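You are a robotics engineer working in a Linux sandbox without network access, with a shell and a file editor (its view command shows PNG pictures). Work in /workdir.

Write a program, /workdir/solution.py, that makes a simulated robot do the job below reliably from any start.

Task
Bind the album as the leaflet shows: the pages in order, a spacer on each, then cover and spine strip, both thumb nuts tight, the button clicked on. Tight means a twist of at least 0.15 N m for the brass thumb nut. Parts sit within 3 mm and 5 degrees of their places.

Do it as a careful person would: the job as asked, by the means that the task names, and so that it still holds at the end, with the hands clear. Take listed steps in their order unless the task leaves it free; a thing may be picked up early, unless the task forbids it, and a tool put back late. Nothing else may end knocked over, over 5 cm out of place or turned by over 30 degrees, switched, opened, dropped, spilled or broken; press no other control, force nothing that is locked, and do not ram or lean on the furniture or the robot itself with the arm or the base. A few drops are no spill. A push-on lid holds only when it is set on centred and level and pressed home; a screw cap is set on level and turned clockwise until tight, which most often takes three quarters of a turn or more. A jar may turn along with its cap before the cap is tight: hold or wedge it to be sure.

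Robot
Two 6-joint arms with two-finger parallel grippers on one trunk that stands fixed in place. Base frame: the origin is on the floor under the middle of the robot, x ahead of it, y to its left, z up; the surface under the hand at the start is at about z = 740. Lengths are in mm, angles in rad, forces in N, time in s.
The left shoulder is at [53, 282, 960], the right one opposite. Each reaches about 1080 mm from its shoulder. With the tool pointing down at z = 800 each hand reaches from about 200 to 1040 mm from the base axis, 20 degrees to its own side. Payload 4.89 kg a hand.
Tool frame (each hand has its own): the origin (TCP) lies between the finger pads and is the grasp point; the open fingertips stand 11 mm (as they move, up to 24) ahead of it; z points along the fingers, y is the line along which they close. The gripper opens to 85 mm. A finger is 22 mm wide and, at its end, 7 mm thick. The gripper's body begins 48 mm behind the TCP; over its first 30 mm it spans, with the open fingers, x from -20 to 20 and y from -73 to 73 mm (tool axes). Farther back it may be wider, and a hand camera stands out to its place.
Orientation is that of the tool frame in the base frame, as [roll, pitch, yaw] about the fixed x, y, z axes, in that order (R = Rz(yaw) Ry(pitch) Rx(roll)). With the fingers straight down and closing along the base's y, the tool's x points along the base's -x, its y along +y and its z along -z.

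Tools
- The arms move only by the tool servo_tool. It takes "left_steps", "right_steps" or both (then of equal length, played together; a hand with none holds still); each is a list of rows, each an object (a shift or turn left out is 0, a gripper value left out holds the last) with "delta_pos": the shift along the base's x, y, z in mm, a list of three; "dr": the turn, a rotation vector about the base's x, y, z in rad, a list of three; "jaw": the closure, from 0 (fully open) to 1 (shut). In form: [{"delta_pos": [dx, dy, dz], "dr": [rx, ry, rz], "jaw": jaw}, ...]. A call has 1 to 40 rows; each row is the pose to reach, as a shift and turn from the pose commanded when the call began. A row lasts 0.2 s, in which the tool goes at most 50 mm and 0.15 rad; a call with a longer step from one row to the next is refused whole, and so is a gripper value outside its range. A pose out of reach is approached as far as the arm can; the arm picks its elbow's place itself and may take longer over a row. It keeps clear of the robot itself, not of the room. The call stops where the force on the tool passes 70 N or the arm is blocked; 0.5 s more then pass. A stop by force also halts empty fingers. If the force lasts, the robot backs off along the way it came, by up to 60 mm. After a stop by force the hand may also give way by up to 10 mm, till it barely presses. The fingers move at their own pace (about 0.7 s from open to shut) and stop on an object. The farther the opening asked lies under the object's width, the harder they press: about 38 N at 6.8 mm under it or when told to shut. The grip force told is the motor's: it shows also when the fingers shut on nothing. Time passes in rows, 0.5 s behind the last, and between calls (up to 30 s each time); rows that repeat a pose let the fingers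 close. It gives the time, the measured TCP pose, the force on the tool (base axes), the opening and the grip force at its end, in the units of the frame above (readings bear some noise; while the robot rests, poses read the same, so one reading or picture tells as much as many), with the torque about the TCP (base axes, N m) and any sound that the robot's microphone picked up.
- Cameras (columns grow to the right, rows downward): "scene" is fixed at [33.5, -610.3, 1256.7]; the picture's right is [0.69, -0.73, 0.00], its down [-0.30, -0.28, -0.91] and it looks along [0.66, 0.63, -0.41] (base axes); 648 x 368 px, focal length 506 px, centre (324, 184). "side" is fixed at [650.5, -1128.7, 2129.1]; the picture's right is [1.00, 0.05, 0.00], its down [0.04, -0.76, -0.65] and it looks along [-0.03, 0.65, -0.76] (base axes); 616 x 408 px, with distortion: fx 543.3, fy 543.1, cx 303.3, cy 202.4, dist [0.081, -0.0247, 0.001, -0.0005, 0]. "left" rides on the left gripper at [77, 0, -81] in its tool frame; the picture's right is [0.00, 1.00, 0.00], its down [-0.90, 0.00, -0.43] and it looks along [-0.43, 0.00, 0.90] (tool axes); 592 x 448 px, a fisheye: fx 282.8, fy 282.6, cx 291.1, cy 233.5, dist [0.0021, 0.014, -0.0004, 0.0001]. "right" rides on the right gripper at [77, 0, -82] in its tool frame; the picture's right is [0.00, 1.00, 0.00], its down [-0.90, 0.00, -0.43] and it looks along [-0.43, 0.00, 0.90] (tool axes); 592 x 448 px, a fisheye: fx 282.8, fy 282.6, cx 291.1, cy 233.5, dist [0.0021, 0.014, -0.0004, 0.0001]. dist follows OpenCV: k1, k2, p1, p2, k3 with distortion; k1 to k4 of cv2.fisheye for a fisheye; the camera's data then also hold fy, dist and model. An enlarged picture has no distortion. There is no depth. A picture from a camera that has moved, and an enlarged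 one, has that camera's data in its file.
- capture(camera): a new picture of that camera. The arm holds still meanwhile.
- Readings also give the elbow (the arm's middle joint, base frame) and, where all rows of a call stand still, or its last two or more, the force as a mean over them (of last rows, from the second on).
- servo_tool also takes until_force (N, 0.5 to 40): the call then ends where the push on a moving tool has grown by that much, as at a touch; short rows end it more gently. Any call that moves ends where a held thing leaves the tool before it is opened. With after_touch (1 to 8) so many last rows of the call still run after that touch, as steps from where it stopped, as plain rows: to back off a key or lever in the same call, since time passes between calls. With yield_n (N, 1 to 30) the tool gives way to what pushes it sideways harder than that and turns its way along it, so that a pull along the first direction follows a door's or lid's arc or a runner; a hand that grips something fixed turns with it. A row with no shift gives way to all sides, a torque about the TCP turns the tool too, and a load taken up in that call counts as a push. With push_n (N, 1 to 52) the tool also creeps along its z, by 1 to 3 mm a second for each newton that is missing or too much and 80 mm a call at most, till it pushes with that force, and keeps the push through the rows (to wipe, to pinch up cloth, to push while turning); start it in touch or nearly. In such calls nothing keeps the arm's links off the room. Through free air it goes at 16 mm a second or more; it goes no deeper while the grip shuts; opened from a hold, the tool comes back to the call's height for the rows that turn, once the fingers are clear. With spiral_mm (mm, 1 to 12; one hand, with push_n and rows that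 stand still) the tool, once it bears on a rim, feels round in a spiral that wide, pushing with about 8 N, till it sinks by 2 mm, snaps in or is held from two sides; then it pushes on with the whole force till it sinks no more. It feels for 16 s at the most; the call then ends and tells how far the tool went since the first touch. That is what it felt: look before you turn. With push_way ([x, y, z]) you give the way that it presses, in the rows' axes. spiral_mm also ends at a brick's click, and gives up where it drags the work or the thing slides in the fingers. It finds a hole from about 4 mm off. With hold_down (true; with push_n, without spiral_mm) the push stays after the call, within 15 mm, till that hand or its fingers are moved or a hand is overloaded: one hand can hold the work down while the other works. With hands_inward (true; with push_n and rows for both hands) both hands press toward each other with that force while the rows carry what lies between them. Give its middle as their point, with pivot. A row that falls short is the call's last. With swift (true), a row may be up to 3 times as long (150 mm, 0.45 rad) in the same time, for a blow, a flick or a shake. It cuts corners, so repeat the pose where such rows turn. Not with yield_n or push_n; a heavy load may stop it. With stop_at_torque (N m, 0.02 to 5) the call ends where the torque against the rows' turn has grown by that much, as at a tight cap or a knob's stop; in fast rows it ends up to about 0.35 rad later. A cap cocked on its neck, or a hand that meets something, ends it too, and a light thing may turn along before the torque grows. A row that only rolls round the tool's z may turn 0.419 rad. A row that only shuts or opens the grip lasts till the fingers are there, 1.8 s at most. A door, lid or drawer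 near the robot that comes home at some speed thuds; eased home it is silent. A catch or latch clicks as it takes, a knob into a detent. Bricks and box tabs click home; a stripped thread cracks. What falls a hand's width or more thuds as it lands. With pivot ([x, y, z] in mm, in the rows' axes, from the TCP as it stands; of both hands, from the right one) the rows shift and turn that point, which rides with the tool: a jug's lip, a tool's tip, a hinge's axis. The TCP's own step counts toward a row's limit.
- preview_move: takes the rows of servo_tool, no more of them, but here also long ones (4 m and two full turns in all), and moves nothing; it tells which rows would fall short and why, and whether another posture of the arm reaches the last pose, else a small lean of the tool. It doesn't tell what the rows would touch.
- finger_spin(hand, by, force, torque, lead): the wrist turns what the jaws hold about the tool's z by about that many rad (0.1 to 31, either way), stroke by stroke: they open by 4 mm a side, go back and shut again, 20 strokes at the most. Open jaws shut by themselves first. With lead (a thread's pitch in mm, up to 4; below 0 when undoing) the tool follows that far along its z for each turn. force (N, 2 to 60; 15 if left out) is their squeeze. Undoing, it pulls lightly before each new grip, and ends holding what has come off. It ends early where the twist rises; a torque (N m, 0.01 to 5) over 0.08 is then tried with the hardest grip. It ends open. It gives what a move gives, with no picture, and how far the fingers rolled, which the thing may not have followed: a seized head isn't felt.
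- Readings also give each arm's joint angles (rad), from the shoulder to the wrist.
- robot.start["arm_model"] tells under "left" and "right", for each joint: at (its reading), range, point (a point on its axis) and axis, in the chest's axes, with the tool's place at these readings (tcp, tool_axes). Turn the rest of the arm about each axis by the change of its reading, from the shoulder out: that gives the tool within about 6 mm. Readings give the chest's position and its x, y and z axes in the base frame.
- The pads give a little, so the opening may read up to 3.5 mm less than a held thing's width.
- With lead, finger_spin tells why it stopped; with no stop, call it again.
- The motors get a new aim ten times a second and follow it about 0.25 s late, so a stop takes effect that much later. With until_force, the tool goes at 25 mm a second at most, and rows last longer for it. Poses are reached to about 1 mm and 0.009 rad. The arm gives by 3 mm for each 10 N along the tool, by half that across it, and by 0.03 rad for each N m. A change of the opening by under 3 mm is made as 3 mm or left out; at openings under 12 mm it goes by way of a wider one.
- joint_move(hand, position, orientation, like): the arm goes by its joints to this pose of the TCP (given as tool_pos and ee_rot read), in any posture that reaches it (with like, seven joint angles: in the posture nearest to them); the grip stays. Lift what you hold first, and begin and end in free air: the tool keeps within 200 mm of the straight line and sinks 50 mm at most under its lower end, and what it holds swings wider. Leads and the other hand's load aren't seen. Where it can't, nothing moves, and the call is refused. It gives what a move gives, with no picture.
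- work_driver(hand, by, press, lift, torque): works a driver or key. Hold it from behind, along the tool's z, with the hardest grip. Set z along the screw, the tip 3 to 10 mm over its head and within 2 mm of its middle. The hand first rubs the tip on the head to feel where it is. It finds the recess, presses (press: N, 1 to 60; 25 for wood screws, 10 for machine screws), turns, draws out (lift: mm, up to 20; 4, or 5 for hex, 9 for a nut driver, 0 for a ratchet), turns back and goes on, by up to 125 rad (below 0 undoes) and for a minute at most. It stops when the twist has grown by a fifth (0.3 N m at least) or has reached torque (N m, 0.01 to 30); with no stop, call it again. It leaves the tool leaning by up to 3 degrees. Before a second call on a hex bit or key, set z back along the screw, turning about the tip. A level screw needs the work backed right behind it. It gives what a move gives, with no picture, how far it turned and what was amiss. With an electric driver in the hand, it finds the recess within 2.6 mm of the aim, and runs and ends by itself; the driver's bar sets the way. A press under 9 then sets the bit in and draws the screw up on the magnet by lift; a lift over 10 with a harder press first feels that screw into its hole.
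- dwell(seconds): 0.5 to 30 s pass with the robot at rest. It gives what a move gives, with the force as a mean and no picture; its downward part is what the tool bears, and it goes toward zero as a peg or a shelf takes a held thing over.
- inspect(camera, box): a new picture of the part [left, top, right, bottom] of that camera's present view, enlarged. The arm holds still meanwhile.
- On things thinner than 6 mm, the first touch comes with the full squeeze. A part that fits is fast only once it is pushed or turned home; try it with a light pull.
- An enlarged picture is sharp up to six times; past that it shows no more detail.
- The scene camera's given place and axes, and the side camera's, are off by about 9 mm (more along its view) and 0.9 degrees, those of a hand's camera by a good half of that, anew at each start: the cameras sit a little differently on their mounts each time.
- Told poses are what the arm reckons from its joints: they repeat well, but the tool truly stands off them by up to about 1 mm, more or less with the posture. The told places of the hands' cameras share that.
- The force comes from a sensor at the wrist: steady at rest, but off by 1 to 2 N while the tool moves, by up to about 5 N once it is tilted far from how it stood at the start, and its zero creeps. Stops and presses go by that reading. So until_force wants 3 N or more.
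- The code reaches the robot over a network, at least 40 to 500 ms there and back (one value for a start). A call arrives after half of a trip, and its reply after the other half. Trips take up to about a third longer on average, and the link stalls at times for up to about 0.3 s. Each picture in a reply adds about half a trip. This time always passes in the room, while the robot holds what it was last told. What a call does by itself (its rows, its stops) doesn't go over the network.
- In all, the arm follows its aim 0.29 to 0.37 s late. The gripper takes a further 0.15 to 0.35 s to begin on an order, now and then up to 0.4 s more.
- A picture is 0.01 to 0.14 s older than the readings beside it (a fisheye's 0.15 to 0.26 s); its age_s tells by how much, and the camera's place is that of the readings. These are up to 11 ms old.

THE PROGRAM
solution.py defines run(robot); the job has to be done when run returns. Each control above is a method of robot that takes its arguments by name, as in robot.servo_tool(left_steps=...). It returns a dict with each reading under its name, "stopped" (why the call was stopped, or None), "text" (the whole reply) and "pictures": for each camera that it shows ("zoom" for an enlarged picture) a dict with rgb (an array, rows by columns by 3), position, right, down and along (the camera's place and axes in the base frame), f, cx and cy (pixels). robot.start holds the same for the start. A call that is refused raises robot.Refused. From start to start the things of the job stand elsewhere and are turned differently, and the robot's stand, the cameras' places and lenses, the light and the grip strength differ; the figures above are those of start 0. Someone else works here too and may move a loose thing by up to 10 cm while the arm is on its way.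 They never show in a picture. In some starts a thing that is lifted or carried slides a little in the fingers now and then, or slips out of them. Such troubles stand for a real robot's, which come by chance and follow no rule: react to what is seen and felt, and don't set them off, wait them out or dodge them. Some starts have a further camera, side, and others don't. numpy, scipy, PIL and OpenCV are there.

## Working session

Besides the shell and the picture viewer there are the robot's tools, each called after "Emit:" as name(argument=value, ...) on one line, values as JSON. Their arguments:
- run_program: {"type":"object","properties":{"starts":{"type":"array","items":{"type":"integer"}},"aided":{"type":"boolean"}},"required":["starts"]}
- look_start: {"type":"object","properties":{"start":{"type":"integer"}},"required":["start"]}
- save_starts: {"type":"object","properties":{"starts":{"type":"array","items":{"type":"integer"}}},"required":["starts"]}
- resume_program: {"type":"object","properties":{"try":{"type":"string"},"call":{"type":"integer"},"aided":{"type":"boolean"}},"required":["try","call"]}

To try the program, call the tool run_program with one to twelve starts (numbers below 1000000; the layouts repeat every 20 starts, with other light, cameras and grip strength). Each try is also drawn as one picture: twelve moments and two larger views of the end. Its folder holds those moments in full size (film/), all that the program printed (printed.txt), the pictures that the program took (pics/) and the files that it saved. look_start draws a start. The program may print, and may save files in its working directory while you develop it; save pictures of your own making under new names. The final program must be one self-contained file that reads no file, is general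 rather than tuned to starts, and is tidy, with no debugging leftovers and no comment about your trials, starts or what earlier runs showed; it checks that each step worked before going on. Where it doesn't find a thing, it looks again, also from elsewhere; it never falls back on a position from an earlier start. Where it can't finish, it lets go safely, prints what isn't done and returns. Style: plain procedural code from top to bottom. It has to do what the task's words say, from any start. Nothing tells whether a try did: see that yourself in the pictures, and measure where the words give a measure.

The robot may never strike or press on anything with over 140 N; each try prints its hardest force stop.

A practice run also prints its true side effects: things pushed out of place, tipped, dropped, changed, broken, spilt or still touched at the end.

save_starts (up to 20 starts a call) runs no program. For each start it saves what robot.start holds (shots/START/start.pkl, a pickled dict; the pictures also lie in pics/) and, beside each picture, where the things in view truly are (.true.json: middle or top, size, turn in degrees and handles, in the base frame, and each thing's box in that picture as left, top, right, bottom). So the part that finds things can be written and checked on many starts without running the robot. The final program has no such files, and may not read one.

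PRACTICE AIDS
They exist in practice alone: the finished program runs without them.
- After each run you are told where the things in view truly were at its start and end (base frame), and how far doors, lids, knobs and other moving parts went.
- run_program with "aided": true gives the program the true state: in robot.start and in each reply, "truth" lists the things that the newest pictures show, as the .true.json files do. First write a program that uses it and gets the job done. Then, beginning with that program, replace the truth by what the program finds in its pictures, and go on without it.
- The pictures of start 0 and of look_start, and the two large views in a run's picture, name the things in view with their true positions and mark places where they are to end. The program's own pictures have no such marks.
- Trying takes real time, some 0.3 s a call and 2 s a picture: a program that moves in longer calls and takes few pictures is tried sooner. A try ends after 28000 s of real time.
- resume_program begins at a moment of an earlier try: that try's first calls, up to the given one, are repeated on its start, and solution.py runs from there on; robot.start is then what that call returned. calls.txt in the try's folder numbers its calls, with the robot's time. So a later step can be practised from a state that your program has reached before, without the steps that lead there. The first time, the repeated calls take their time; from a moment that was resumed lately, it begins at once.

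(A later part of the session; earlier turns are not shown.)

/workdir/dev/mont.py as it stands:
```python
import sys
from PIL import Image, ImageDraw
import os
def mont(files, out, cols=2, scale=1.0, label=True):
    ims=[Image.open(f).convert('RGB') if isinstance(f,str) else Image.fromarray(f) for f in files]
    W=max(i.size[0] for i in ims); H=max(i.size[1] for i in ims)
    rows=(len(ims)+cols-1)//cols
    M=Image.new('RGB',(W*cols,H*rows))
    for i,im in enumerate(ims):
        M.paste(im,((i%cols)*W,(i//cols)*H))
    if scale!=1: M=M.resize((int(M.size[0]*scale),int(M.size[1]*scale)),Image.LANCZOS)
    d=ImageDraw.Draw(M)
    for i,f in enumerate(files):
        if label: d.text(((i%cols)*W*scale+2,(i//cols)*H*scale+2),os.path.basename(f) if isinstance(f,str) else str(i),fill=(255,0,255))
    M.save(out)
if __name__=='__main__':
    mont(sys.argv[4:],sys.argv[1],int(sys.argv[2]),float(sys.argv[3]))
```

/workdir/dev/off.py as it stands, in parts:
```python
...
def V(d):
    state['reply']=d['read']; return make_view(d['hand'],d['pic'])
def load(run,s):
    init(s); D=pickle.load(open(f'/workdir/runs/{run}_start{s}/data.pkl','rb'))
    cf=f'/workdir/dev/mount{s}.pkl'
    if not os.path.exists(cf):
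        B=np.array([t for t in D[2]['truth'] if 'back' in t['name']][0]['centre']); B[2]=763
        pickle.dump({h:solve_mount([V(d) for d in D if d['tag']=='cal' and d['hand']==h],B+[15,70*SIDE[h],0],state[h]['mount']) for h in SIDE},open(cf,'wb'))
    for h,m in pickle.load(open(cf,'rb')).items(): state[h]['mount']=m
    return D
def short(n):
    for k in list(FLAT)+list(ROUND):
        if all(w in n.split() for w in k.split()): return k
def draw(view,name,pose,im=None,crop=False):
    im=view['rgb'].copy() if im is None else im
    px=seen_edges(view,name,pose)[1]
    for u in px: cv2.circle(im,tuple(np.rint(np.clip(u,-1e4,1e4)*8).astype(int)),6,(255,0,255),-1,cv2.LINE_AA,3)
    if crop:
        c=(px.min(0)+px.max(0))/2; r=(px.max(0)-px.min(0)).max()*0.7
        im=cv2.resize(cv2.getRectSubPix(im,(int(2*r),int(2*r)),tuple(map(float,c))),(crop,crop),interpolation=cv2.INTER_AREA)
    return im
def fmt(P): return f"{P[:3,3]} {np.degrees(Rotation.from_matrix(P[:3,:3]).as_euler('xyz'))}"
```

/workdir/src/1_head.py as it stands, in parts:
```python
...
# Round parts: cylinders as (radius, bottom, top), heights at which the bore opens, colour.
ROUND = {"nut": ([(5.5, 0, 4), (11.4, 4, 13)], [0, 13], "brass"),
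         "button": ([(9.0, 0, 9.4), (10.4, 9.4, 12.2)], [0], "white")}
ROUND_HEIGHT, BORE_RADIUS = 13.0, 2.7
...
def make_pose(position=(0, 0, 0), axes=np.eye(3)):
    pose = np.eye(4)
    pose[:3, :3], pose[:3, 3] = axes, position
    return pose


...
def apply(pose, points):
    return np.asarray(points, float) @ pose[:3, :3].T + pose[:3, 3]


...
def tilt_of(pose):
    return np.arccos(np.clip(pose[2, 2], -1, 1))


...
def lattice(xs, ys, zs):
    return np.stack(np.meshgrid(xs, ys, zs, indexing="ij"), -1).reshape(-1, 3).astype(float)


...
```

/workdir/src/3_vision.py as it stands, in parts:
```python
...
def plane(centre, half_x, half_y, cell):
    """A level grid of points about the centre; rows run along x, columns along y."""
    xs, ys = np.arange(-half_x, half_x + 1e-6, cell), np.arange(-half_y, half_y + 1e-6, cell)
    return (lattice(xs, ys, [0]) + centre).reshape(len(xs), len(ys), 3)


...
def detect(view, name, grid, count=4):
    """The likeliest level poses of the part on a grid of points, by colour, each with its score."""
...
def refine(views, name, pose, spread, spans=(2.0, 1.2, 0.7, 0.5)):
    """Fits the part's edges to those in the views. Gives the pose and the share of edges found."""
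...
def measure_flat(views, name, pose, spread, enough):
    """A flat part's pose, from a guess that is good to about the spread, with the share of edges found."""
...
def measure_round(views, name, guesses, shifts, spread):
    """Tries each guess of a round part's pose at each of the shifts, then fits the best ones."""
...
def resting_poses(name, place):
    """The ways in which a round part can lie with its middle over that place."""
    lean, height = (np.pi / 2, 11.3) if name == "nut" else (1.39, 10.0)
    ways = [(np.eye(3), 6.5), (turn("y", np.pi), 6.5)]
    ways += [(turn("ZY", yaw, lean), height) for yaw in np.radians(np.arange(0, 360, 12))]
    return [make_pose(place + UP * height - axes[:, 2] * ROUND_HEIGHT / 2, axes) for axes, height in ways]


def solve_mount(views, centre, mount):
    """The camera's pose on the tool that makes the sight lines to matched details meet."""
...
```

```bash
cd /workdir; nproc; free -g; python3 -c "
import pickle
for r in ['005_start0','006_start0','007_start9']:
    D=pickle.load(open(f'runs/{r}/data.pkl','rb'))
    print(r,[(i,d['tag'],d.get('hand','')[:1]) for i,d in enumerate(D)])
"; ls runs/003_start0
```

```text
2
               total        used        free      shared  buff/cache   available
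Mem:               3           0           3           0           0           3
Swap:              0           0           0
005_start0 [(0, 'survey', 'l'), (1, 'survey', 'r'), (2, 'survey', 'l'), (3, 'cal', 'l'), (4, 'cal', 'l'), (5, 'cal', 'l'), (6, 'cal', 'l'), (7, 'back', 'l'), (8, 'survey', 'r'), (9, 'cal', 'r'), (10, 'cal', 'r'), (11, 'cal', 'r'), (12, 'cal', 'r'), (13, 'back', 'r'), (14, 'pre green album page', 'l'), (15, 'held green album page', 'l'), (16, 'after green album page', 'l'), (17, 'pre kraft spacer', 'r'), (18, 'held kraft spacer', 'r'), (19, 'after kraft spacer', 'r'), (20, 'pre pink album page', 'l'), (21, 'held pink album page', 'l'), (22, 'after pink album page', 'l'), (23, 'pre kraft spacer', 'r'), (24, 'held kraft spacer', 'r'), (25, 'after kraft spacer', 'r'), (26, 'pre yellow album page', 'l'), (27, 'held yellow album page', 'l'), (28, 'after yellow album page', 'l'), (29, 'pre kraft spacer', 'r'), (30, 'held kraft spacer', 'r'), (31, 'after kraft spacer', 'r'), (32, 'pre blue album page', 'l'), (33, 'held blue album page', 'l'), (34, 'after blue album page', 'l'), (35, 'pre kraft spacer', 'r'), (36, 'held kraft spacer', 'r'), (37, 'after kraft spacer', 'r'), (38, 'pre album front cover', 'r'), (39, 'held album front cover', 'r'), (40, 'after album front cover', 'r'), (41, 'pre red spine strip', 'r'), (42, 'held red spine strip', 'r'), (43, 'after red spine strip', 'r'), (44, 'posts', 'r'), (45, 'survey', 'r')]
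006_start0 [(0, 'pre brass thumb nut', 'r'), (1, 'held brass thumb nut', 'r'), (2, 'hover brass thumb nut', 'r'), (3, 'on brass thumb nut', 'r'), (4, 'spun brass thumb nut', 'r'), (5, 'spun brass thumb nut', 'r'), (6, 'spun brass thumb nut', 'r'), (7, 'after brass thumb nut', 'r'), (8, 'pre brass thumb nut', 'r'), (9, 'held brass thumb nut', 'r'), (10, 'hover brass thumb nut', 'r'), (11, 'on brass thumb nut', 'r'), (12, 'spun brass thumb nut', 'r'), (13, 'spun brass thumb nut', 'r'), (14, 'spun brass thumb nut', 'r'), (15, 'after brass thumb nut', 'r'), (16, 'pre ivory cover button', 'r'), (17, 'held ivory cover button', 'r'), (18, 'hover ivory cover button', 'r'), (19, 'on ivory cover button', 'r'), (20, 'after ivory cover button', 'r')]
007_start9 [(0, 'survey', 'l'), (1, 'survey', 'r'), (2, 'survey', 'l'), (3, 'cal', 'l'), (4, 'cal', 'l'), (5, 'cal', 'l'), (6, 'cal', 'l'), (7, 'back', 'l'), (8, 'pre pink album page', 'l'), (9, 'pre yellow album page', 'l'), (10, 'pre blue album page', 'l'), (11, 'pre green album page', 'l'), (12, 'survey', 'r'), (13, 'cal', 'r'), (14, 'cal', 'r'), (15, 'cal', 'r'), (16, 'cal', 'r'), (17, 'back', 'r'), (18, 'pre album front cover', 'r'), (19, 'pre red spine strip', 'r'), (20, 'pre kraft spacer', 'r'), (21, 'lie0 ivory cover button', 'r'), (22, 'held0 ivory cover button', 'r'), (23, 'scene', ''), (24, 'lie1 ivory cover button', 'r'), (25, 'lie1 ivory cover button', 'r'), (26, 'survey', 'r'), (27, 'held1 ivory cover button', 'r'), (28, 'lie2 ivory cover button', 'r'), (29, 'lie3 ivory cover button', 'r'), (30, 'lie3 ivory cover button', 'r'), (31, 'lie4 ivory cover button', 'r'), (32, 'lie0 brass thumb nut', 'r'), (33, 'held0 brass thumb nut', 'r'), (34, 'lie1 brass thumb nut', 'r'), (35, 'lie1 brass thumb nut', 'r'), (36, 'survey', 'r'),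 (37, 'held1 brass thumb nut', 'r'), (38, 'lie2 brass thumb nut', 'r'), (39, 'lie3 brass thumb nut', 'r'), (40, 'lie3 brass thumb nut', 'r'), (41, 'lie4 brass thumb nut', 'r')]
calls.txt
data.pkl
film
film.png
pics
printed.txt
solution.py
```

View /workdir/start0/pics/000_right.png

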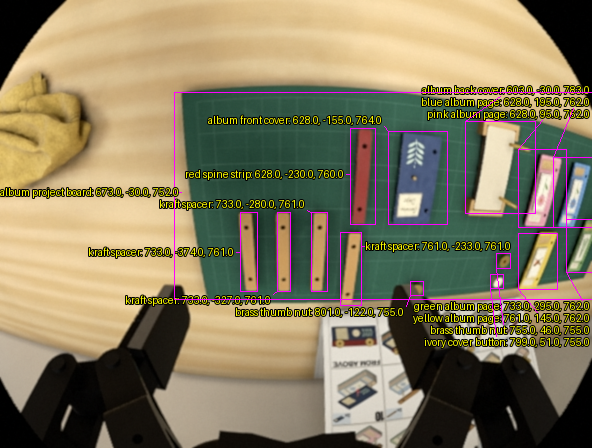

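```bash
cd /workdir; cat > /tmp/t1.py <<'E'
exec(open('/workdir/dev/off.py').read())
def truth_pose(t):
    c=np.array(t['centre'],float); c[2]=t['foot_top_z'][0]
    return c,t['yaw']
for run,s in [('005',0),('007',9),('007',11),('007',2)]:
    D=load(run,s)
    B=np.array([t for t in D[2]['truth'] if 'back' in t['name']][0]['centre']); B[2]=763
    for h in SIDE:
        old=state[h]['mount']
        cal=[d for d in D if d['tag'] in('cal','back') and d['hand']==h and abs(abs(d['read'][h+'_ee_rot'][1]))<0.05]
        cal+=[d for d in D if d['tag'] in ('pre pink album page','pre album front cover') and d['hand']==h]
        m=solve_mount([V(d) for d in cal],B+[15,70*SIDE[h],0],old)
        if m is None: print('fail'); continue
        m[2,3]=old[2,3]
        print(s,h,len(cal),'old',fmt(old@np.linalg.inv(state[h]['told mount'])),'diff',m[:3,3]-old[:3,3],np.degrees(Rotation.from_matrix(m[:3,:3]@old[:3,:3].T).as_rotvec()))
        for mm in (old,m):
            state[h]['mount']=mm; E=[]
            for d in D:
                if d.get('hand')!=h or not(d['tag'].startswith('pre')): continue
                n=short(d['tag']); v=V(d)
                t=min([t for t in d['truth'] if short(t['name'])==n],key=lambda t:np.linalg.norm(np.array(t['centre'])-v['tool'][:3,3]))
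                c,_=truth_pose(t)
                P,sup=measure_flat([v],n,make_pose(c),[3,3,3,.03,.03,.03],0.9)
                E.append([*(P[:3,3]-c),*np.degrees(Rotation.from_matrix(P[:3,:3]).as_rotvec()),sup])
            print('    ',np.mean(E,0),np.std(E,0))
E
python3 /tmp/t1.py
```

```text
fail
fail
fail
fail
fail
11 right 4 old [  9.09  -0.96 -16.56] [ 0.24  0.64 -0.46] diff [-0.99  0.25  0.  ] [-0.01  0.1   0.17]
     [-1.03 -0.29  2.24  0.13  0.5   0.13  1.  ] [0.12 0.1  0.28 0.18 0.35 0.01 0.  ]
     [-0.34 -0.2   2.14  0.13  0.6  -0.04  1.  ] [0.13 0.1  0.29 0.18 0.36 0.01 0.  ]
2 left 4 old [ 2.63 -4.48  1.54] [ 0.48  0.32 -0.05] diff [ 0.02 -0.15  0.  ] [ 0.01 -0.01 -0.15]
     [-0.07  0.06  0.05  0.06  0.1   0.09  1.  ] [0.04 0.11 0.11 0.15 0.1  0.02 0.  ]
     [-0.06  0.06  0.07  0.04  0.09  0.24  1.  ] [0.04 0.11 0.11 0.15 0.1  0.01 0.  ]
2 right 4 old [-1.76  4.29  4.48] [-0.44 -0.4  -0.52] diff [-0.05  0.46  0.  ] [ 0.13 -0.04  0.02]
     [0.62 0.13 1.41 0.09 0.28 0.3  0.99] [0.12 0.19 0.31 0.11 0.29 0.02 0.01]
     [ 0.78  0.18  1.46 -0.03  0.24  0.28  1.  ] [0.11 0.19 0.31 0.1  0.29 0.02 0.  ]
```

```bash
cd /workdir; cat > /tmp/t2.py <<'E'
exec(open('/workdir/dev/off.py').read())
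D=load('005',0)
ims=[]
for d in D:
    if not d['tag'].startswith('held'): continue
    n=short(d['tag']); v=V(d)
    t=min([t for t in d['truth'] if short(t['name'])==n],key=lambda t:np.linalg.norm(np.array(t['centre'])-v['tool'][:3,3]))
    c=np.array(t['centre'],float); c[2]=t['foot_top_z'][0]
    t0=time.time()
    g=make_pose(v['tool'][:3,3]-[0,0,np.interp(FLAT[n][0],[16,54],[24.3,20.3])-3])
    P,sup=measure_flat([v],n,g,[3,1,3,.05,.08,.03],0.8)
    b=[t for t in d['truth'] if 'back' in t['name']][0]; bc=np.array(b['centre'],float); bc[2]=b['foot_top_z'][0]
    Q,s2=measure_round([v],'posts',[make_pose(bc+[1,-1,0.5])],lattice(np.arange(-3,3.1,.3),np.arange(-3,3.1,.3),[0]),[2,2,2,.002,.002,.02])
    print(n,fmt(P),c,round(sup,2),'| posts',fmt(Q),bc,round(s2,2),round(time.time()-t0,2))
    ims.append(draw(v,'posts',Q,draw(v,n,P)))
mont([ims[i] for i in(0,1,7,8)],'/tmp/a.png',2)
E
python3 /tmp/t2.py
```

```text
green page [602.71   5.75 817.99] [-0.96  0.06 -0.16] [602.   6. 817.] 0.88 | posts [603.23 -27.21 761.5 ] [-0.   0.   0.9] [603. -30. 761.] 0.5 0.04
spacer [602.81  25.08 817.74] [-0.08  0.35 -0.09] [603.  25. 817.] 0.9 | posts [600.75 -32.52 761.69] [ 0.   -0.    0.05] [603. -30. 761.] 0.49 0.02
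pink page [603.41   6.3  817.  ] [-0.6  -0.06 -0.15] [603.   6. 816.] 0.89 | posts [603.42 -28.87 762.56] [ 0.   -0.01  0.07] [603. -30. 761.] 0.42 0.02
spacer [602.76  25.2  817.94] [ 0.13  0.5  -0.06] [603.  25. 817.] 0.9 | posts [603.25 -29.48 760.47] [0.   0.01 0.18] [603. -30. 761.] 0.57 0.02
yellow page [602.5    6.08 817.48] [-0.78  0.01 -0.24] [602.   6. 817.] 0.89 | posts [602.74 -29.52 761.17] [-0.    0.    0.23] [603. -30. 761.] 0.3 0.02
spacer [603.28  24.91 816.62] [ 0.    0.52 -0.08] [603.  25. 816.] 0.89 | posts [603.22 -29.6  760.7 ] [-0.    0.01  0.17] [603. -30. 761.] 0.54 0.02
blue page [603.01   5.85 817.99] [-0.71 -0.   -0.25] [603.   6. 817.] 0.9 | posts [602.76 -31.46 761.06] [ 0.    0.   -0.43] [603. -30. 761.] 0.43 0.02
spacer [602.64  24.89 817.51] [-1.15  0.28 -0.02] [603.  25. 817.] 0.9 | posts [603.21 -29.76 761.14] [ 0.   -0.   -0.03] [603. -30. 761.] 0.57 0.02
front cover [605.61   5.13 812.76] [ 0.71 -3.   -0.83] [604.   6. 816.] 0.61 | posts [606.56 -28.27 761.73] [0.   0.   0.38] [603. -30. 761.] 0.54 0.26
spine strip [604.    25.2  814.45] [ 0.1   0.17 -0.05] [604.  25. 814.] 0.9 | posts [602.95 -29.38 761.8 ] [ 0.   -0.    0.09] [603. -30. 761.] 0.58 0.02
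```

View /tmp/a.png

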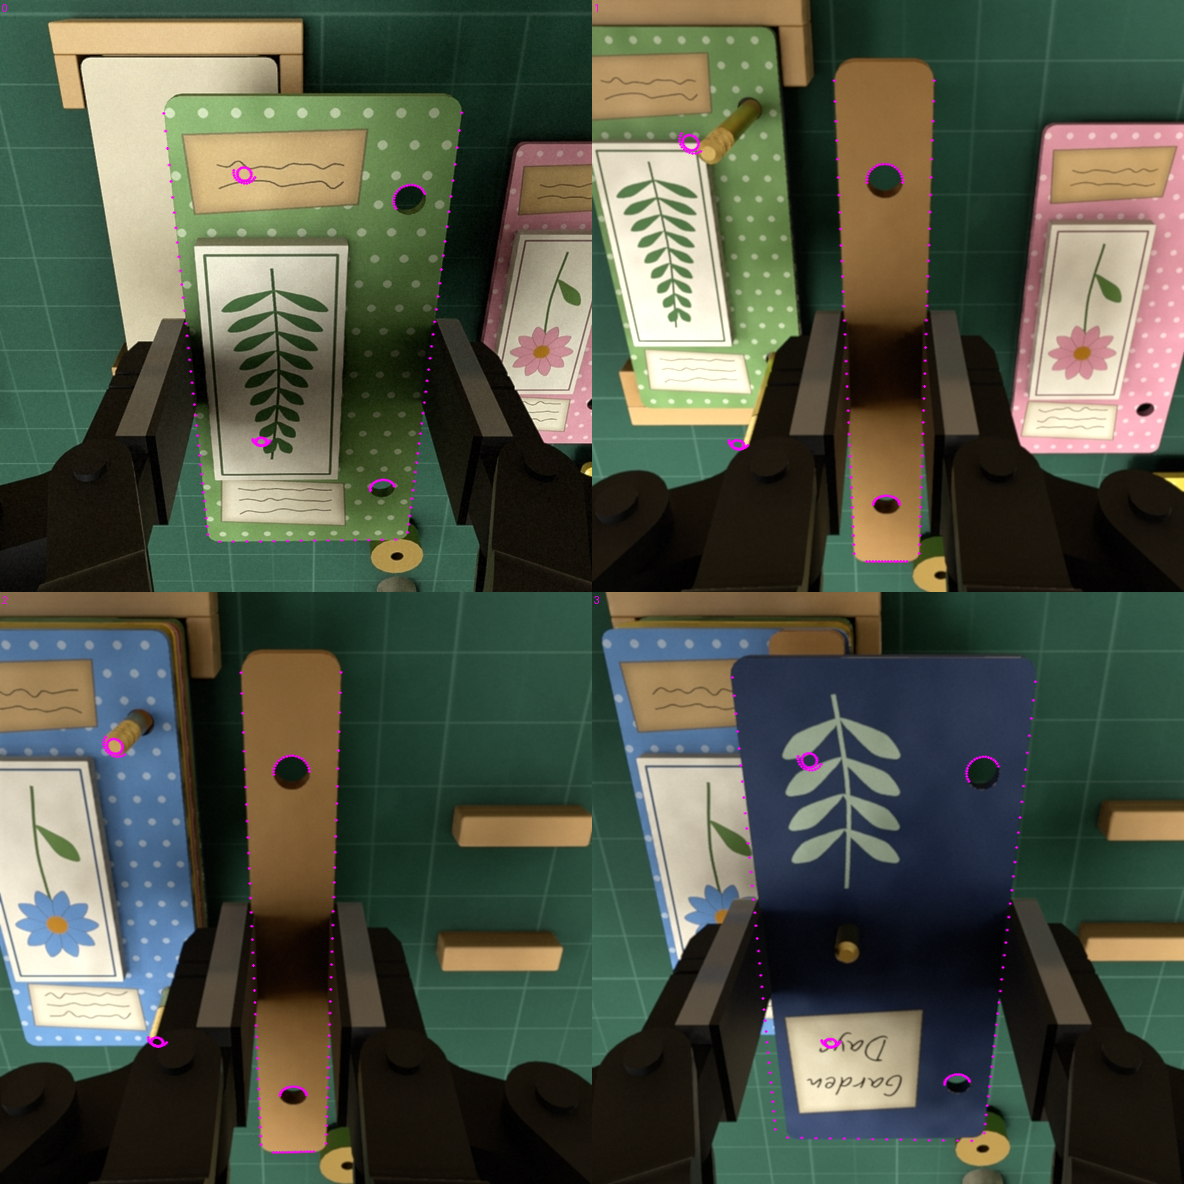

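```bash
cd /workdir; cat > /tmp/t2.py <<'E'
exec(open('/workdir/dev/off.py').read())
D=load('005',0)
ims=[]
for i in (38,39):
    d=D[i]
    n=short(d['tag']); v=V(d)
    t=min([t for t in d['truth'] if short(t['name'])==n],key=lambda t:np.linalg.norm(np.array(t['centre'])-v['tool'][:3,3]))
    print(t)
    c=np.array(t['centre'],float); c[2]=t['foot_top_z'][0]
    P,sup=refine([v],n,make_pose(c),[3,1,3,.05,.08,.03])
    print(fmt(P),sup,v['tool'][:3,3])
    im=np.uint8(255*(v['rgb']/255.)**0.5)
    ims.append(draw(v,n,P,im))
mont(ims,'/tmp/a.png',2)
E
python3 /tmp/t2.py
```

```text
{'name': 'album front cover', 'centre': [628.0, -155.0, 764.0], 'size': [54.0, 120.0, 10.0], 'yaw': -90.0, 'tilt': 0, 'foot_top_z': [759.0, 769.0]}
[ 628.03 -154.47  759.46] [-0.12  0.12  0.  ] 0.993006993006993 [ 642.6 -155.1  848.3]
{'name': 'album front cover', 'centre': [604.0, 6.0, 821.0], 'size': [54.0, 120.0, 10.0], 'yaw': -90.0, 'tilt': 0, 'foot_top_z': [816.0, 826.0]}
[605.66   5.16 812.73] [ 0.53 -3.04 -0.82] 0.6233212062518761 [603.2   5.9 834.4]
```

View /tmp/a.png

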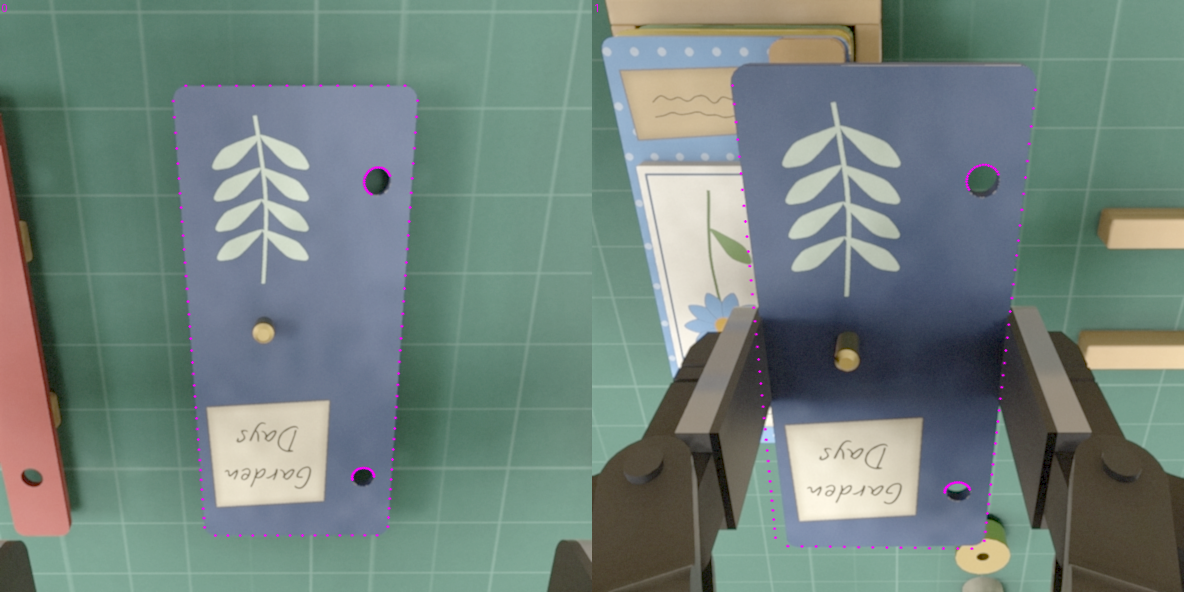

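```bash
cd /workdir; cat > /tmp/t2.py <<'E'
exec(open('/workdir/dev/off.py').read())
D=load('005',0)
d=D[39]; v=V(d); n='front cover'
S=np.diag([1,50.1/54,1,1])
P,sup=refine([v],n,make_pose([604,6,816])@S,[3,1,3,.05,.08,.03])
print(fmt(P@np.linalg.inv(S)),sup)
ims=[]
top=764
for d in D:
    if not (d['tag'].startswith('after') or d['tag'] in('back','posts')): continue
    v=V(d); n=short(d['tag']) if d['tag'].startswith('after') else 'back cover'
    b=[t for t in d['truth'] if 'back' in t['name']][0]; bc=np.array(b['centre'],float); bc[2]=b['foot_top_z'][0]
    t=min([t for t in d['truth'] if short(t['name'])==n],key=lambda t:np.linalg.norm(np.array(t['centre'])-bc-[0,0,40]))
    c=np.array(t['centre'],float); c[2]=t['foot_top_z'][0]
    P,sup=measure_flat([v],n,make_pose(c),[2,2,3,.03,.03,.02],0.8)
    Q,s2=measure_round([v],'posts',[make_pose(bc+[1,-1,0.5])],lattice(np.arange(-3,3.1,.3),np.arange(-3,3.1,.3),[0]),[2,2,2,.002,.002,.02])
    print(d['hand'],n,fmt(P),c,round(sup,2),'| posts',fmt(Q),bc,round(s2,2))
    ims.append(draw(v,'posts',Q,draw(v,n,P)))
mont([ims[i] for i in(1,2,7,11)],'/tmp/a.png',2)
E
python3 /tmp/t2.py
```

```text
[603.52   5.89 817.14] [-0.54  0.16 -0.08] 0.8965157171137943
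left back cover [603.58 -30.01 761.42] [-0.1   0.21 -0.04] [603. -30. 761.] 0.99 | posts [603.51 -29.9  761.5 ] [ 0.    0.   -0.02] [603. -30. 761.] 0.97
right back cover [603.01 -29.32 761.8 ] [ 0.03  0.42 -0.02] [603. -30. 761.] 0.98 | posts [603.19 -29.27 761.64] [-0.    0.   -0.05] [603. -30. 761.] 0.93
left green page [602.41 -29.95 764.89] [ 0.24 -0.22 -0.26] [602. -30. 764.] 0.92 | posts [603.56 -29.7  761.4 ] [-0.    0.    0.03] [603. -30. 761.] 0.93
right spacer [602.79 -10.81 767.05] [ 0.52 -0.42 -0.23] [603. -11. 766.] 0.94 | posts [602.92 -29.56 761.75] [-0.   -0.    0.03] [603. -30. 761.] 0.94
left pink page [603.25 -30.33 771.06] [-0.26 -0.06 -0.28] [603. -30. 770.] 0.97 | posts [603.41 -29.85 761.68] [-0.   -0.    0.04] [603. -30. 761.] 0.92
right spacer [603.03 -10.55 773.95] [ 0.37 -0.03 -0.27] [603. -11. 773.] 0.94 | posts [602.85 -29.17 761.99] [ 0.   -0.    0.02] [603. -30. 761.] 0.89
left yellow page [602.59 -29.7  777.7 ] [-0.46  0.24 -0.16] [602. -30. 777.] 0.96 | posts [603.24 -29.75 761.86] [ 0.   -0.    0.08] [603. -30. 761.] 0.85
right spacer [602.43 -11.   782.02] [ 0.2   1.19 -0.1 ] [603. -11. 779.] 0.87 | posts [602.8  -29.53 761.69] [-0.   -0.   -0.08] [603. -30. 761.] 0.89
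left blue page [603.31 -29.73 783.94] [-0.2  -0.09 -0.17] [603. -29. 783.] 0.99 | posts [603.36 -30.19 761.56] [ 0.   -0.   -0.05] [603. -30. 761.] 0.94
right spacer [602.83 -10.95 786.7 ] [ 0.33  0.5  -0.12] [603. -11. 786.] 0.87 | posts [602.99 -29.65 762.02] [ 0.   -0.   -0.06] [603. -30. 761.] 0.87
right front cover [603.36 -29.04 790.13] [ 0.1   0.18 -0.07] [603. -29. 790.] 0.91 | posts [603.09 -29.69 761.6 ] [-0.   -0.   -0.03] [603. -30. 761.] 0.92
right spine strip [603.09 -11.14 793.68] [ 0.2   0.37 -0.07] [603. -12. 793.] 0.93 | posts [602.87 -29.48 761.61] [-0.   -0.   -0.04] [603. -30. 761.] 0.9
right back cover [603.18 -28.5  762.01] [-0.04 -0.66 -0.09] [603. -30. 761.] 0.41 | posts [602.96 -29.61 761.64] [ 0.    0.   -0.06] [603. -30. 761.] 0.93
```

View /tmp/a.png

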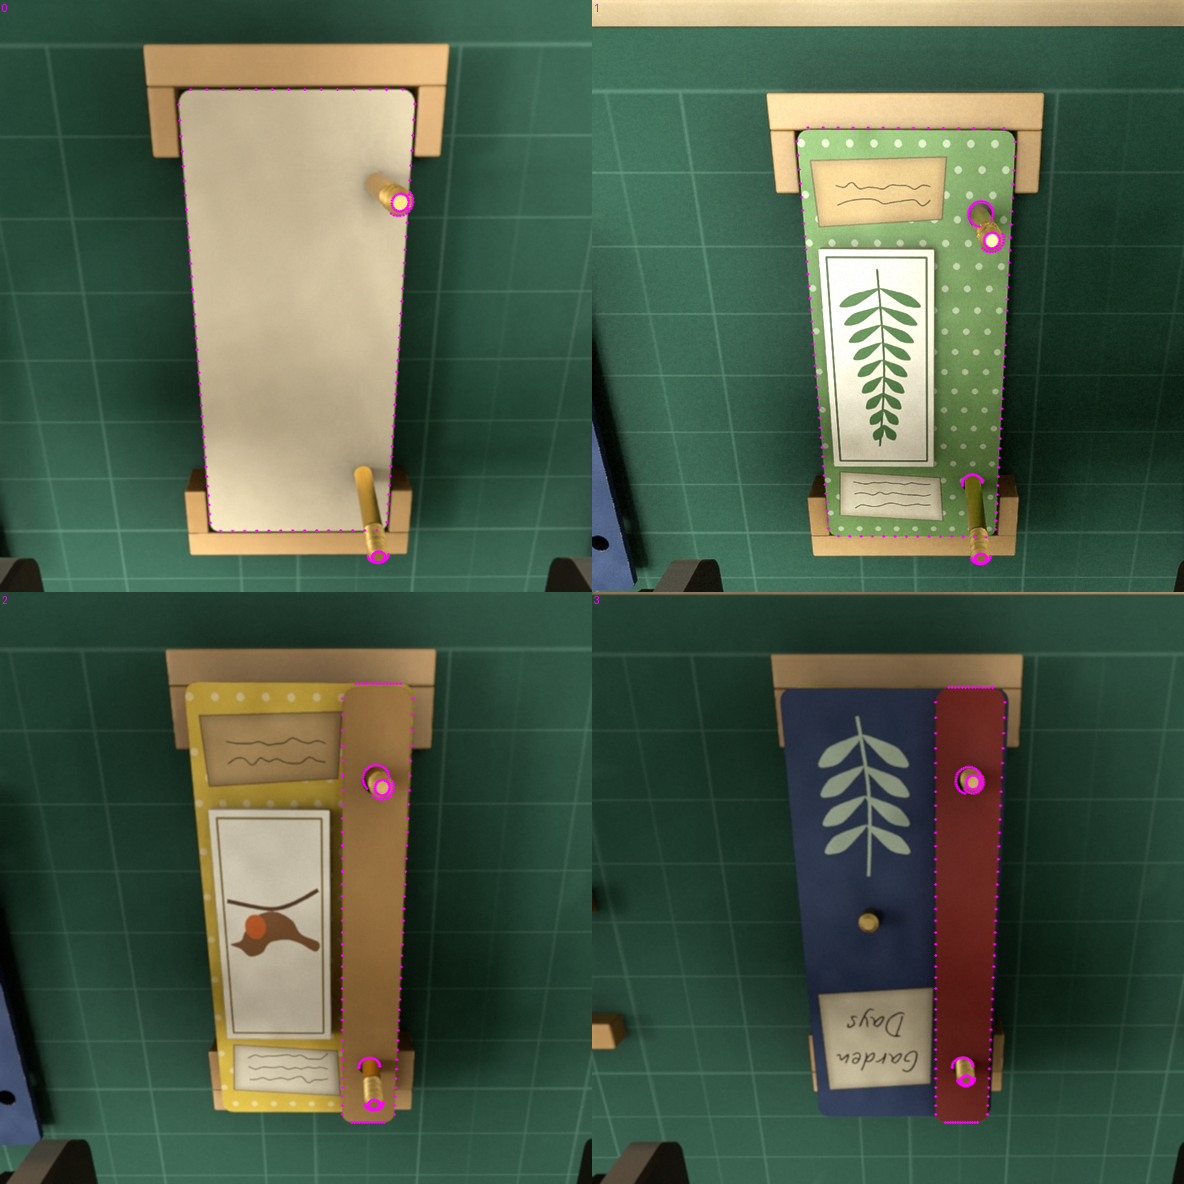

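```bash
cd /workdir; cat > /tmp/t3.py <<'E'
exec(open('/workdir/dev/off.py').read())
ims=[]
for run,s in [('006',0),('007',9),('007',11),('007',2)]:
    if run=='006': load('005',0); D=pickle.load(open('/workdir/runs/006_start0/data.pkl','rb'))
    else: D=load(run,s)
    for i,d in enumerate(D):
        n=short(d['tag'])
        if n not in ROUND or not (d['tag'].startswith('lie') or d['tag'].startswith('pre')): continue
        v=V(d); t0=time.time()
        L=[t for t in d['truth'] if short(t['name'])==n]
        t=min(L,key=lambda t:np.linalg.norm(np.array(t['centre'])-v['tool'][:3,3]))
        c=np.array(t['centre'],float); c[2]=749.5
        f=detect(v,n,plane(c,40,40,1.0))
        if not f: print(s,i,d['tag'],'none'); continue
        f.sort(key=lambda e:np.linalg.norm(e[1][:3,3]-c)); sc,P=f[0]
        Q,sup=measure_round([v],n,resting_poses(n,P[:3,3]),lattice(np.arange(-6,6.1,.6),np.arange(-6,6.1,.6),[0]),[2,2,2,.05,.05,.05])
        mid=apply(Q,[0,0,6.5])
        print(len(ims),s,d['tag'][:4],n,'det',round(float(sc),2),(P[:3,3]-c)[:2],'fit',mid-t['centre'],'tilt',round(np.degrees(tilt_of(Q))),t['tilt'],'sup',round(sup,2),round(time.time()-t0,1))
        ims.append(draw(v,n,Q,crop=170))
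mont(ims,'/tmp/a.png',8)
E
python3 /tmp/t3.py
```

```text
0 0 pre  nut det 1.0 [1. 1.] fit [0.09 0.66 1.49] tilt 1 0 sup 0.97 0.2
1 0 pre  nut det 1.0 [1. 0.] fit [-0.67  0.67  1.82] tilt 1 0 sup 0.98 0.2
2 0 pre  button det 1.0 [-2. -1.] fit [-1.36  0.67  2.73] tilt 1 0 sup 0.78 0.2
3 9 lie0 button det 1.0 [-3.  0.] fit [-1.15  0.35  2.99] tilt 2 0 sup 0.86 0.2
4 9 lie1 button det 1.0 [-1. -1.] fit [-1.3   0.36  3.  ] tilt 79 79 sup 0.83 0.2
5 9 lie1 button det 0.92 [0. 0.] fit [-0.56 -1.9   3.29] tilt 77 79 sup 0.78 0.2
6 9 lie2 button det 1.0 [-1.  0.] fit [-0.38 -2.23  6.67] tilt 177 180 sup 0.87 0.2
7 9 lie3 button det 0.92 [0. 0.] fit [-0.03  0.39  0.21] tilt 75 79 sup 0.74 0.2
8 9 lie3 button det 1.0 [-1.  1.] fit [-0.07 -0.33  1.46] tilt 78 79 sup 0.91 0.2
9 9 lie4 button det 1.0 [-1.  0.] fit [ 0.39 -1.08  3.14] tilt 2 0 sup 0.89 0.2
10 9 lie0 nut det 1.0 [0. 0.] fit [-0.81  0.58  2.43] tilt 0 0 sup 0.91 0.2
11 9 lie1 nut det 0.91 [0. 0.] fit [-0.71 -0.4  -0.09] tilt 91 90 sup 0.6 0.2
12 9 lie1 nut det 1.0 [0. 1.] fit [-0.23 -1.27  1.64] tilt 90 90 sup 0.89 0.2
13 9 lie2 nut det 1.0 [0. 0.] fit [ 0.   -0.96  2.81] tilt 179 180 sup 0.69 0.2
14 9 lie3 nut det 0.94 [ 0. -1.] fit [-0.75  0.09  1.22] tilt 87 90 sup 0.65 0.2
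15 9 lie3 nut det 0.88 [0. 0.] fit [-0.36 -1.17  2.39] tilt 90 90 sup 0.93 0.2
16 9 lie4 nut det 1.0 [-1.  1.] fit [-0.2  -0.42  2.48] tilt 1 0 sup 0.94 0.2
17 11 lie0 button det 1.0 [-2. -1.] fit [-1.65  0.05  3.42] tilt 2 0 sup 0.83 0.2
18 11 lie1 button det 1.0 [-1. -1.] fit [-1.56  0.38  3.  ] tilt 79 79 sup 0.73 0.2
19 11 lie1 button det 0.95 [ 1. -1.] fit [ 0.04 -0.65  0.7 ] tilt 81 79 sup 0.47 0.2
20 11 lie2 button det 1.0 [-1.  0.] fit [-0.04 -2.67  6.94] tilt 177 180 sup 0.87 0.2
21 11 lie3 button det 0.91 [-1.  1.] fit [-0.49  0.34 -1.68] tilt 80 79 sup 0.76 0.2
22 11 lie3 button det 1.0 [-1. -2.] fit [ 0.3  -0.84  1.82] tilt 78 79 sup 0.86 0.2
23 11 lie4 button det 1.0 [-2. -1.] fit [ 0.09 -1.28  3.55] tilt 2 0 sup 0.83 0.2
24 11 lie0 nut det 1.0 [ 0. -1.] fit [-0.89 -0.31  2.78] tilt 1 0 sup 0.91 0.2
25 11 lie1 nut det 0.9 [-1.  1.] fit [-1.25  0.41  0.62] tilt 91 90 sup 0.57 0.2
26 11 lie1 nut det 0.99 [0. 2.] fit [-0.03 -0.93  1.97] tilt 90 90 sup 0.91 0.2
27 11 lie2 nut det 1.0 [-1.  0.] fit [ 0.06 -1.73  3.08] tilt 179 180 sup 0.68 0.2
28 11 lie3 nut det 0.95 [ 0. -1.] fit [-0.75 -0.52  1.19] tilt 87 90 sup 0.55 0.2
29 11 lie3 nut det 0.87 [-1.  0.] fit [ 0.29 -1.49  2.82] tilt 91 90 sup 0.96 0.2
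30 11 lie4 nut det 1.0 [-1.  1.] fit [-0.19 -0.68  2.75] tilt 1 0 sup 0.93 0.2
31 2 lie0 button det 0.94 [-2. -1.] fit [-0.42  0.24  2.15] tilt 2 0 sup 0.85 0.2
32 2 lie1 button det 1.0 [ 1. -2.] fit [-0.43 -0.08  2.41] tilt 80 79 sup 0.86 0.2
33 2 lie1 button det 0.93 [ 0. -1.] fit [ 0.74 -0.9   1.54] tilt 79 79 sup 0.77 0.2
34 2 lie2 button det 1.0 [1. 0.] fit [ 1.25 -1.72  6.69] tilt 177 180 sup 0.93 0.2
35 2 lie3 button det 0.91 [2. 0.] fit [ 0.39 -1.15 -0.14] tilt 75 79 sup 0.76 0.2
36 2 lie3 button det 1.0 [ 0. -1.] fit [ 0.9  -0.39  1.27] tilt 78 79 sup 0.97 0.2
37 2 lie4 button det 1.0 [ 0. -2.] fit [ 1.42 -1.16  2.54] tilt 1 0 sup 0.86 0.2
38 2 lie0 nut det 1.0 [1. 0.] fit [0.43 0.1  1.98] tilt 1 0 sup 0.95 0.2
39 2 lie1 nut det 0.88 [ 1. -2.] fit [ 0.92 -1.41 -0.5 ] tilt 91 90 sup 0.55 0.2
40 2 lie1 nut det 1.0 [1. 1.] fit [ 1.57 -1.16  1.28] tilt 90 90 sup 0.9 0.2
41 2 lie2 nut det 1.0 [1. 0.] fit [ 1.03 -0.87  2.41] tilt 179 180 sup 0.71 0.2
42 2 lie3 nut det 0.97 [ 0. -1.] fit [ 0.83 -0.07  0.47] tilt 89 90 sup 0.62 0.2
43 2 lie3 nut det 0.87 [1. 1.] fit [ 0.74 -0.54  1.92] tilt 90 90 sup 0.98 0.2
44 2 lie4 nut det 1.0 [1. 1.] fit [ 1.44 -0.44  2.09] tilt 0 0 sup 0.94 0.2
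```

View /tmp/a.png

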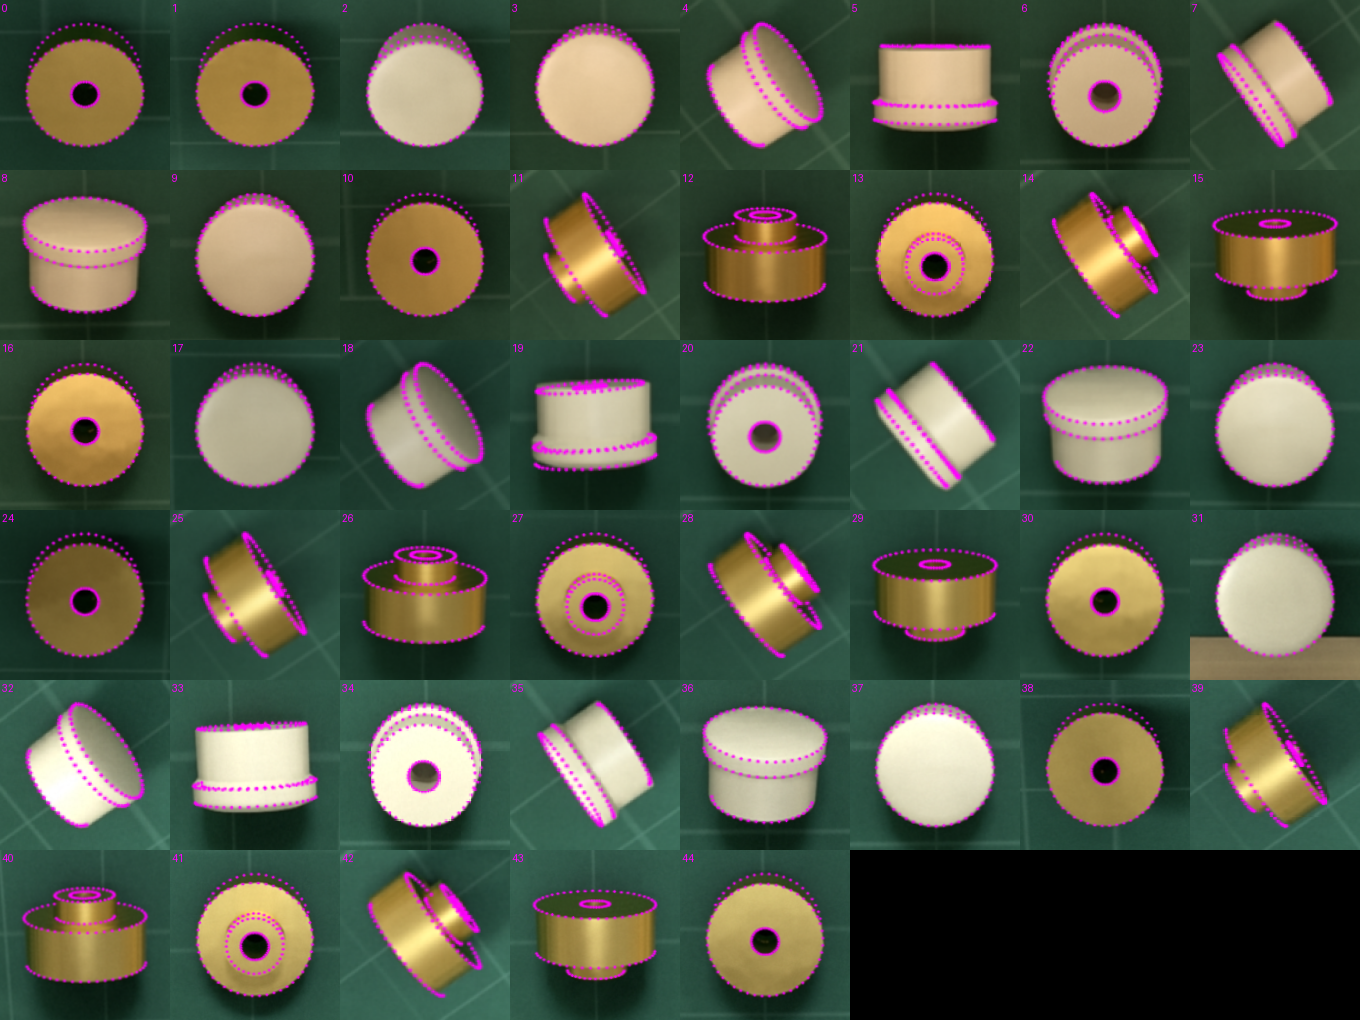

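```bash
cd /workdir; sed -i 's/(11.4, 4, 13)/(11.5, 4, 13)/; s/\[(9.0, 0, 9.4), (10.4, 9.4, 12.2)\]/[(9.25, 0, 9.4), (10.5, 9.4, 12.2)]/' src/1_head.py; cat > /tmp/t3.py <<'E'
exec(open('/workdir/dev/off.py').read())
ims=[]
for run,s in [('006',0),('007',9),('007',11),('007',2)]:
    if run=='006': load('005',0); D=pickle.load(open('/workdir/runs/006_start0/data.pkl','rb'))
    else: D=load(run,s)
    for i,d in enumerate(D):
        n=short(d['tag'])
        if n not in ROUND or d['tag'][:3] in('lie','pre') or d['tag'][:5]=='held1': continue
        v=V(d); t0=time.time()
        L=[t for t in d['truth'] if short(t['name'])==n]
        if not L: continue
        t=min(L,key=lambda t:np.linalg.norm(np.array(t['centre'])-v['tool'][:3,3]))
        c=np.array(t['centre'],float); c[2]=t['foot_top_z'][0]
        if t['tilt']>10: continue
        Q,sup=measure_round([v],n,[make_pose(c+[1,0,-1])],lattice(np.arange(-4,4.1,.5),np.arange(-1,1.1,.5),np.arange(-4,4.1,1)),[2,1,2,.05,.05,.05])
        print(len(ims),s,d['tag'][:5],n,c,'fit',Q[:3,3]-c,'in tool',apply(np.linalg.inv(v['tool']),Q[:3,3]),'tilt',round(np.degrees(tilt_of(Q)),1),t['tilt'],'sup',round(sup,2),round(time.time()-t0,1))
        ims.append(draw(v,n,Q,crop=220))
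mont(ims,'/tmp/a.png',6)
E
python3 /tmp/t3.py
```

```text
0 0 held  nut [563.  25. 814.] fit [ 0.29 -0.1   0.59] in tool [-0.48  0.02 26.11] tilt 1.7 2 sup 0.87 0.0
1 0 hover nut [564. -11. 810.] fit [-0.72  0.6   0.29] in tool [-0.47  0.02 26.11] tilt 1.7 2 sup 0.88 0.0
2 0 on br nut [564. -11. 800.] fit [-0.39  0.69  0.6 ] in tool [-0.33 -0.05 25.7 ] tilt 0.4 0 sup 0.87 0.0
3 0 spun  nut [563. -11. 800.] fit [ 0.55  0.86 -0.13] in tool [-0.79 -0.4  25.83] tilt 0.3 0 sup 1.0 0.0
4 0 spun  nut [563. -11. 797.] fit [0.09 0.29 0.41] in tool [-0.2  -0.36 27.59] tilt 0.2 0 sup 0.98 0.0
5 0 spun  nut [564. -11. 795.] fit [-0.24  0.47  0.34] in tool [ 1.04 -0.22 28.06] tilt 0.3 0 sup 1.0 0.0
6 0 after nut [564. -11. 795.] fit [-0.3   0.58  1.03] in tool [69.22  9.22 88.87] tilt 0.2 0 sup 1.0 0.0
7 0 held  nut [643.  24. 814.] fit [ 0.75  0.93 -0.35] in tool [-0.59 -0.18 26.65] tilt 1.1 1 sup 0.94 0.0
8 0 hover nut [643. -11. 809.] fit [ 0.69 -0.38  0.4 ] in tool [-0.63 -0.19 26.7 ] tilt 1.1 1 sup 0.94 0.0
9 0 on br nut [643. -11. 800.] fit [0.81 0.33 0.3 ] in tool [-0.55 -0.19 26.6 ] tilt 1.0 1 sup 0.94 0.0
10 0 spun  nut [644. -11. 800.] fit [-0.05 -0.09 -0.44] in tool [-0.62 -0.26 26.14] tilt 0.2 0 sup 1.0 0.0
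11 0 spun  nut [644. -11. 797.] fit [-0.53 -0.06  0.54] in tool [ 0.09 -0.36 27.66] tilt 0.3 0 sup 0.98 0.0
12 0 spun  nut [644. -11. 796.] fit [-0.25  0.39 -0.66] in tool [-0.01  0.03 27.86] tilt 0.2 0 sup 0.99 0.0
13 0 after nut [644. -11. 796.] fit [-0.    0.37 -0.92] in tool [-10.85   9.71  89.7 ] tilt 0.7 0 sup 0.98 0.0
14 9 held0 button [ 671. -192.  788.] fit [ 2.59 -0.4  -1.53] in tool [ 1.1  -0.34 32.08] tilt 1.2 0 sup 0.77 0.0
15 9 held0 nut [ 752. -114.  789.] fit [-0.85  0.17  1.01] in tool [ 2.39  0.01 27.71] tilt 1.6 1 sup 0.83 0.0
16 11 held0 button [654. -74. 788.] fit [-0.46 -0.43  0.05] in tool [ 3.49 -0.21 29.3 ] tilt 1.6 0 sup 0.77 0.0
17 11 held0 nut [684.  32. 789.] fit [-1.56 -0.42  0.17] in tool [ 3.54 -0.3  27.94] tilt 0.2 0 sup 0.85 0.0
18 2 held0 button [767.  33. 789.] fit [ 0.75 -0.24  0.12] in tool [ 1.89 -0.34 29.05] tilt 0.9 0 sup 0.84 0.0
19 2 held0 nut [655. -32. 789.] fit [ 0.77 -0.48  0.51] in tool [ 1.44 -0.39 28.32] tilt 0.4 0 sup 0.84 0.0
```

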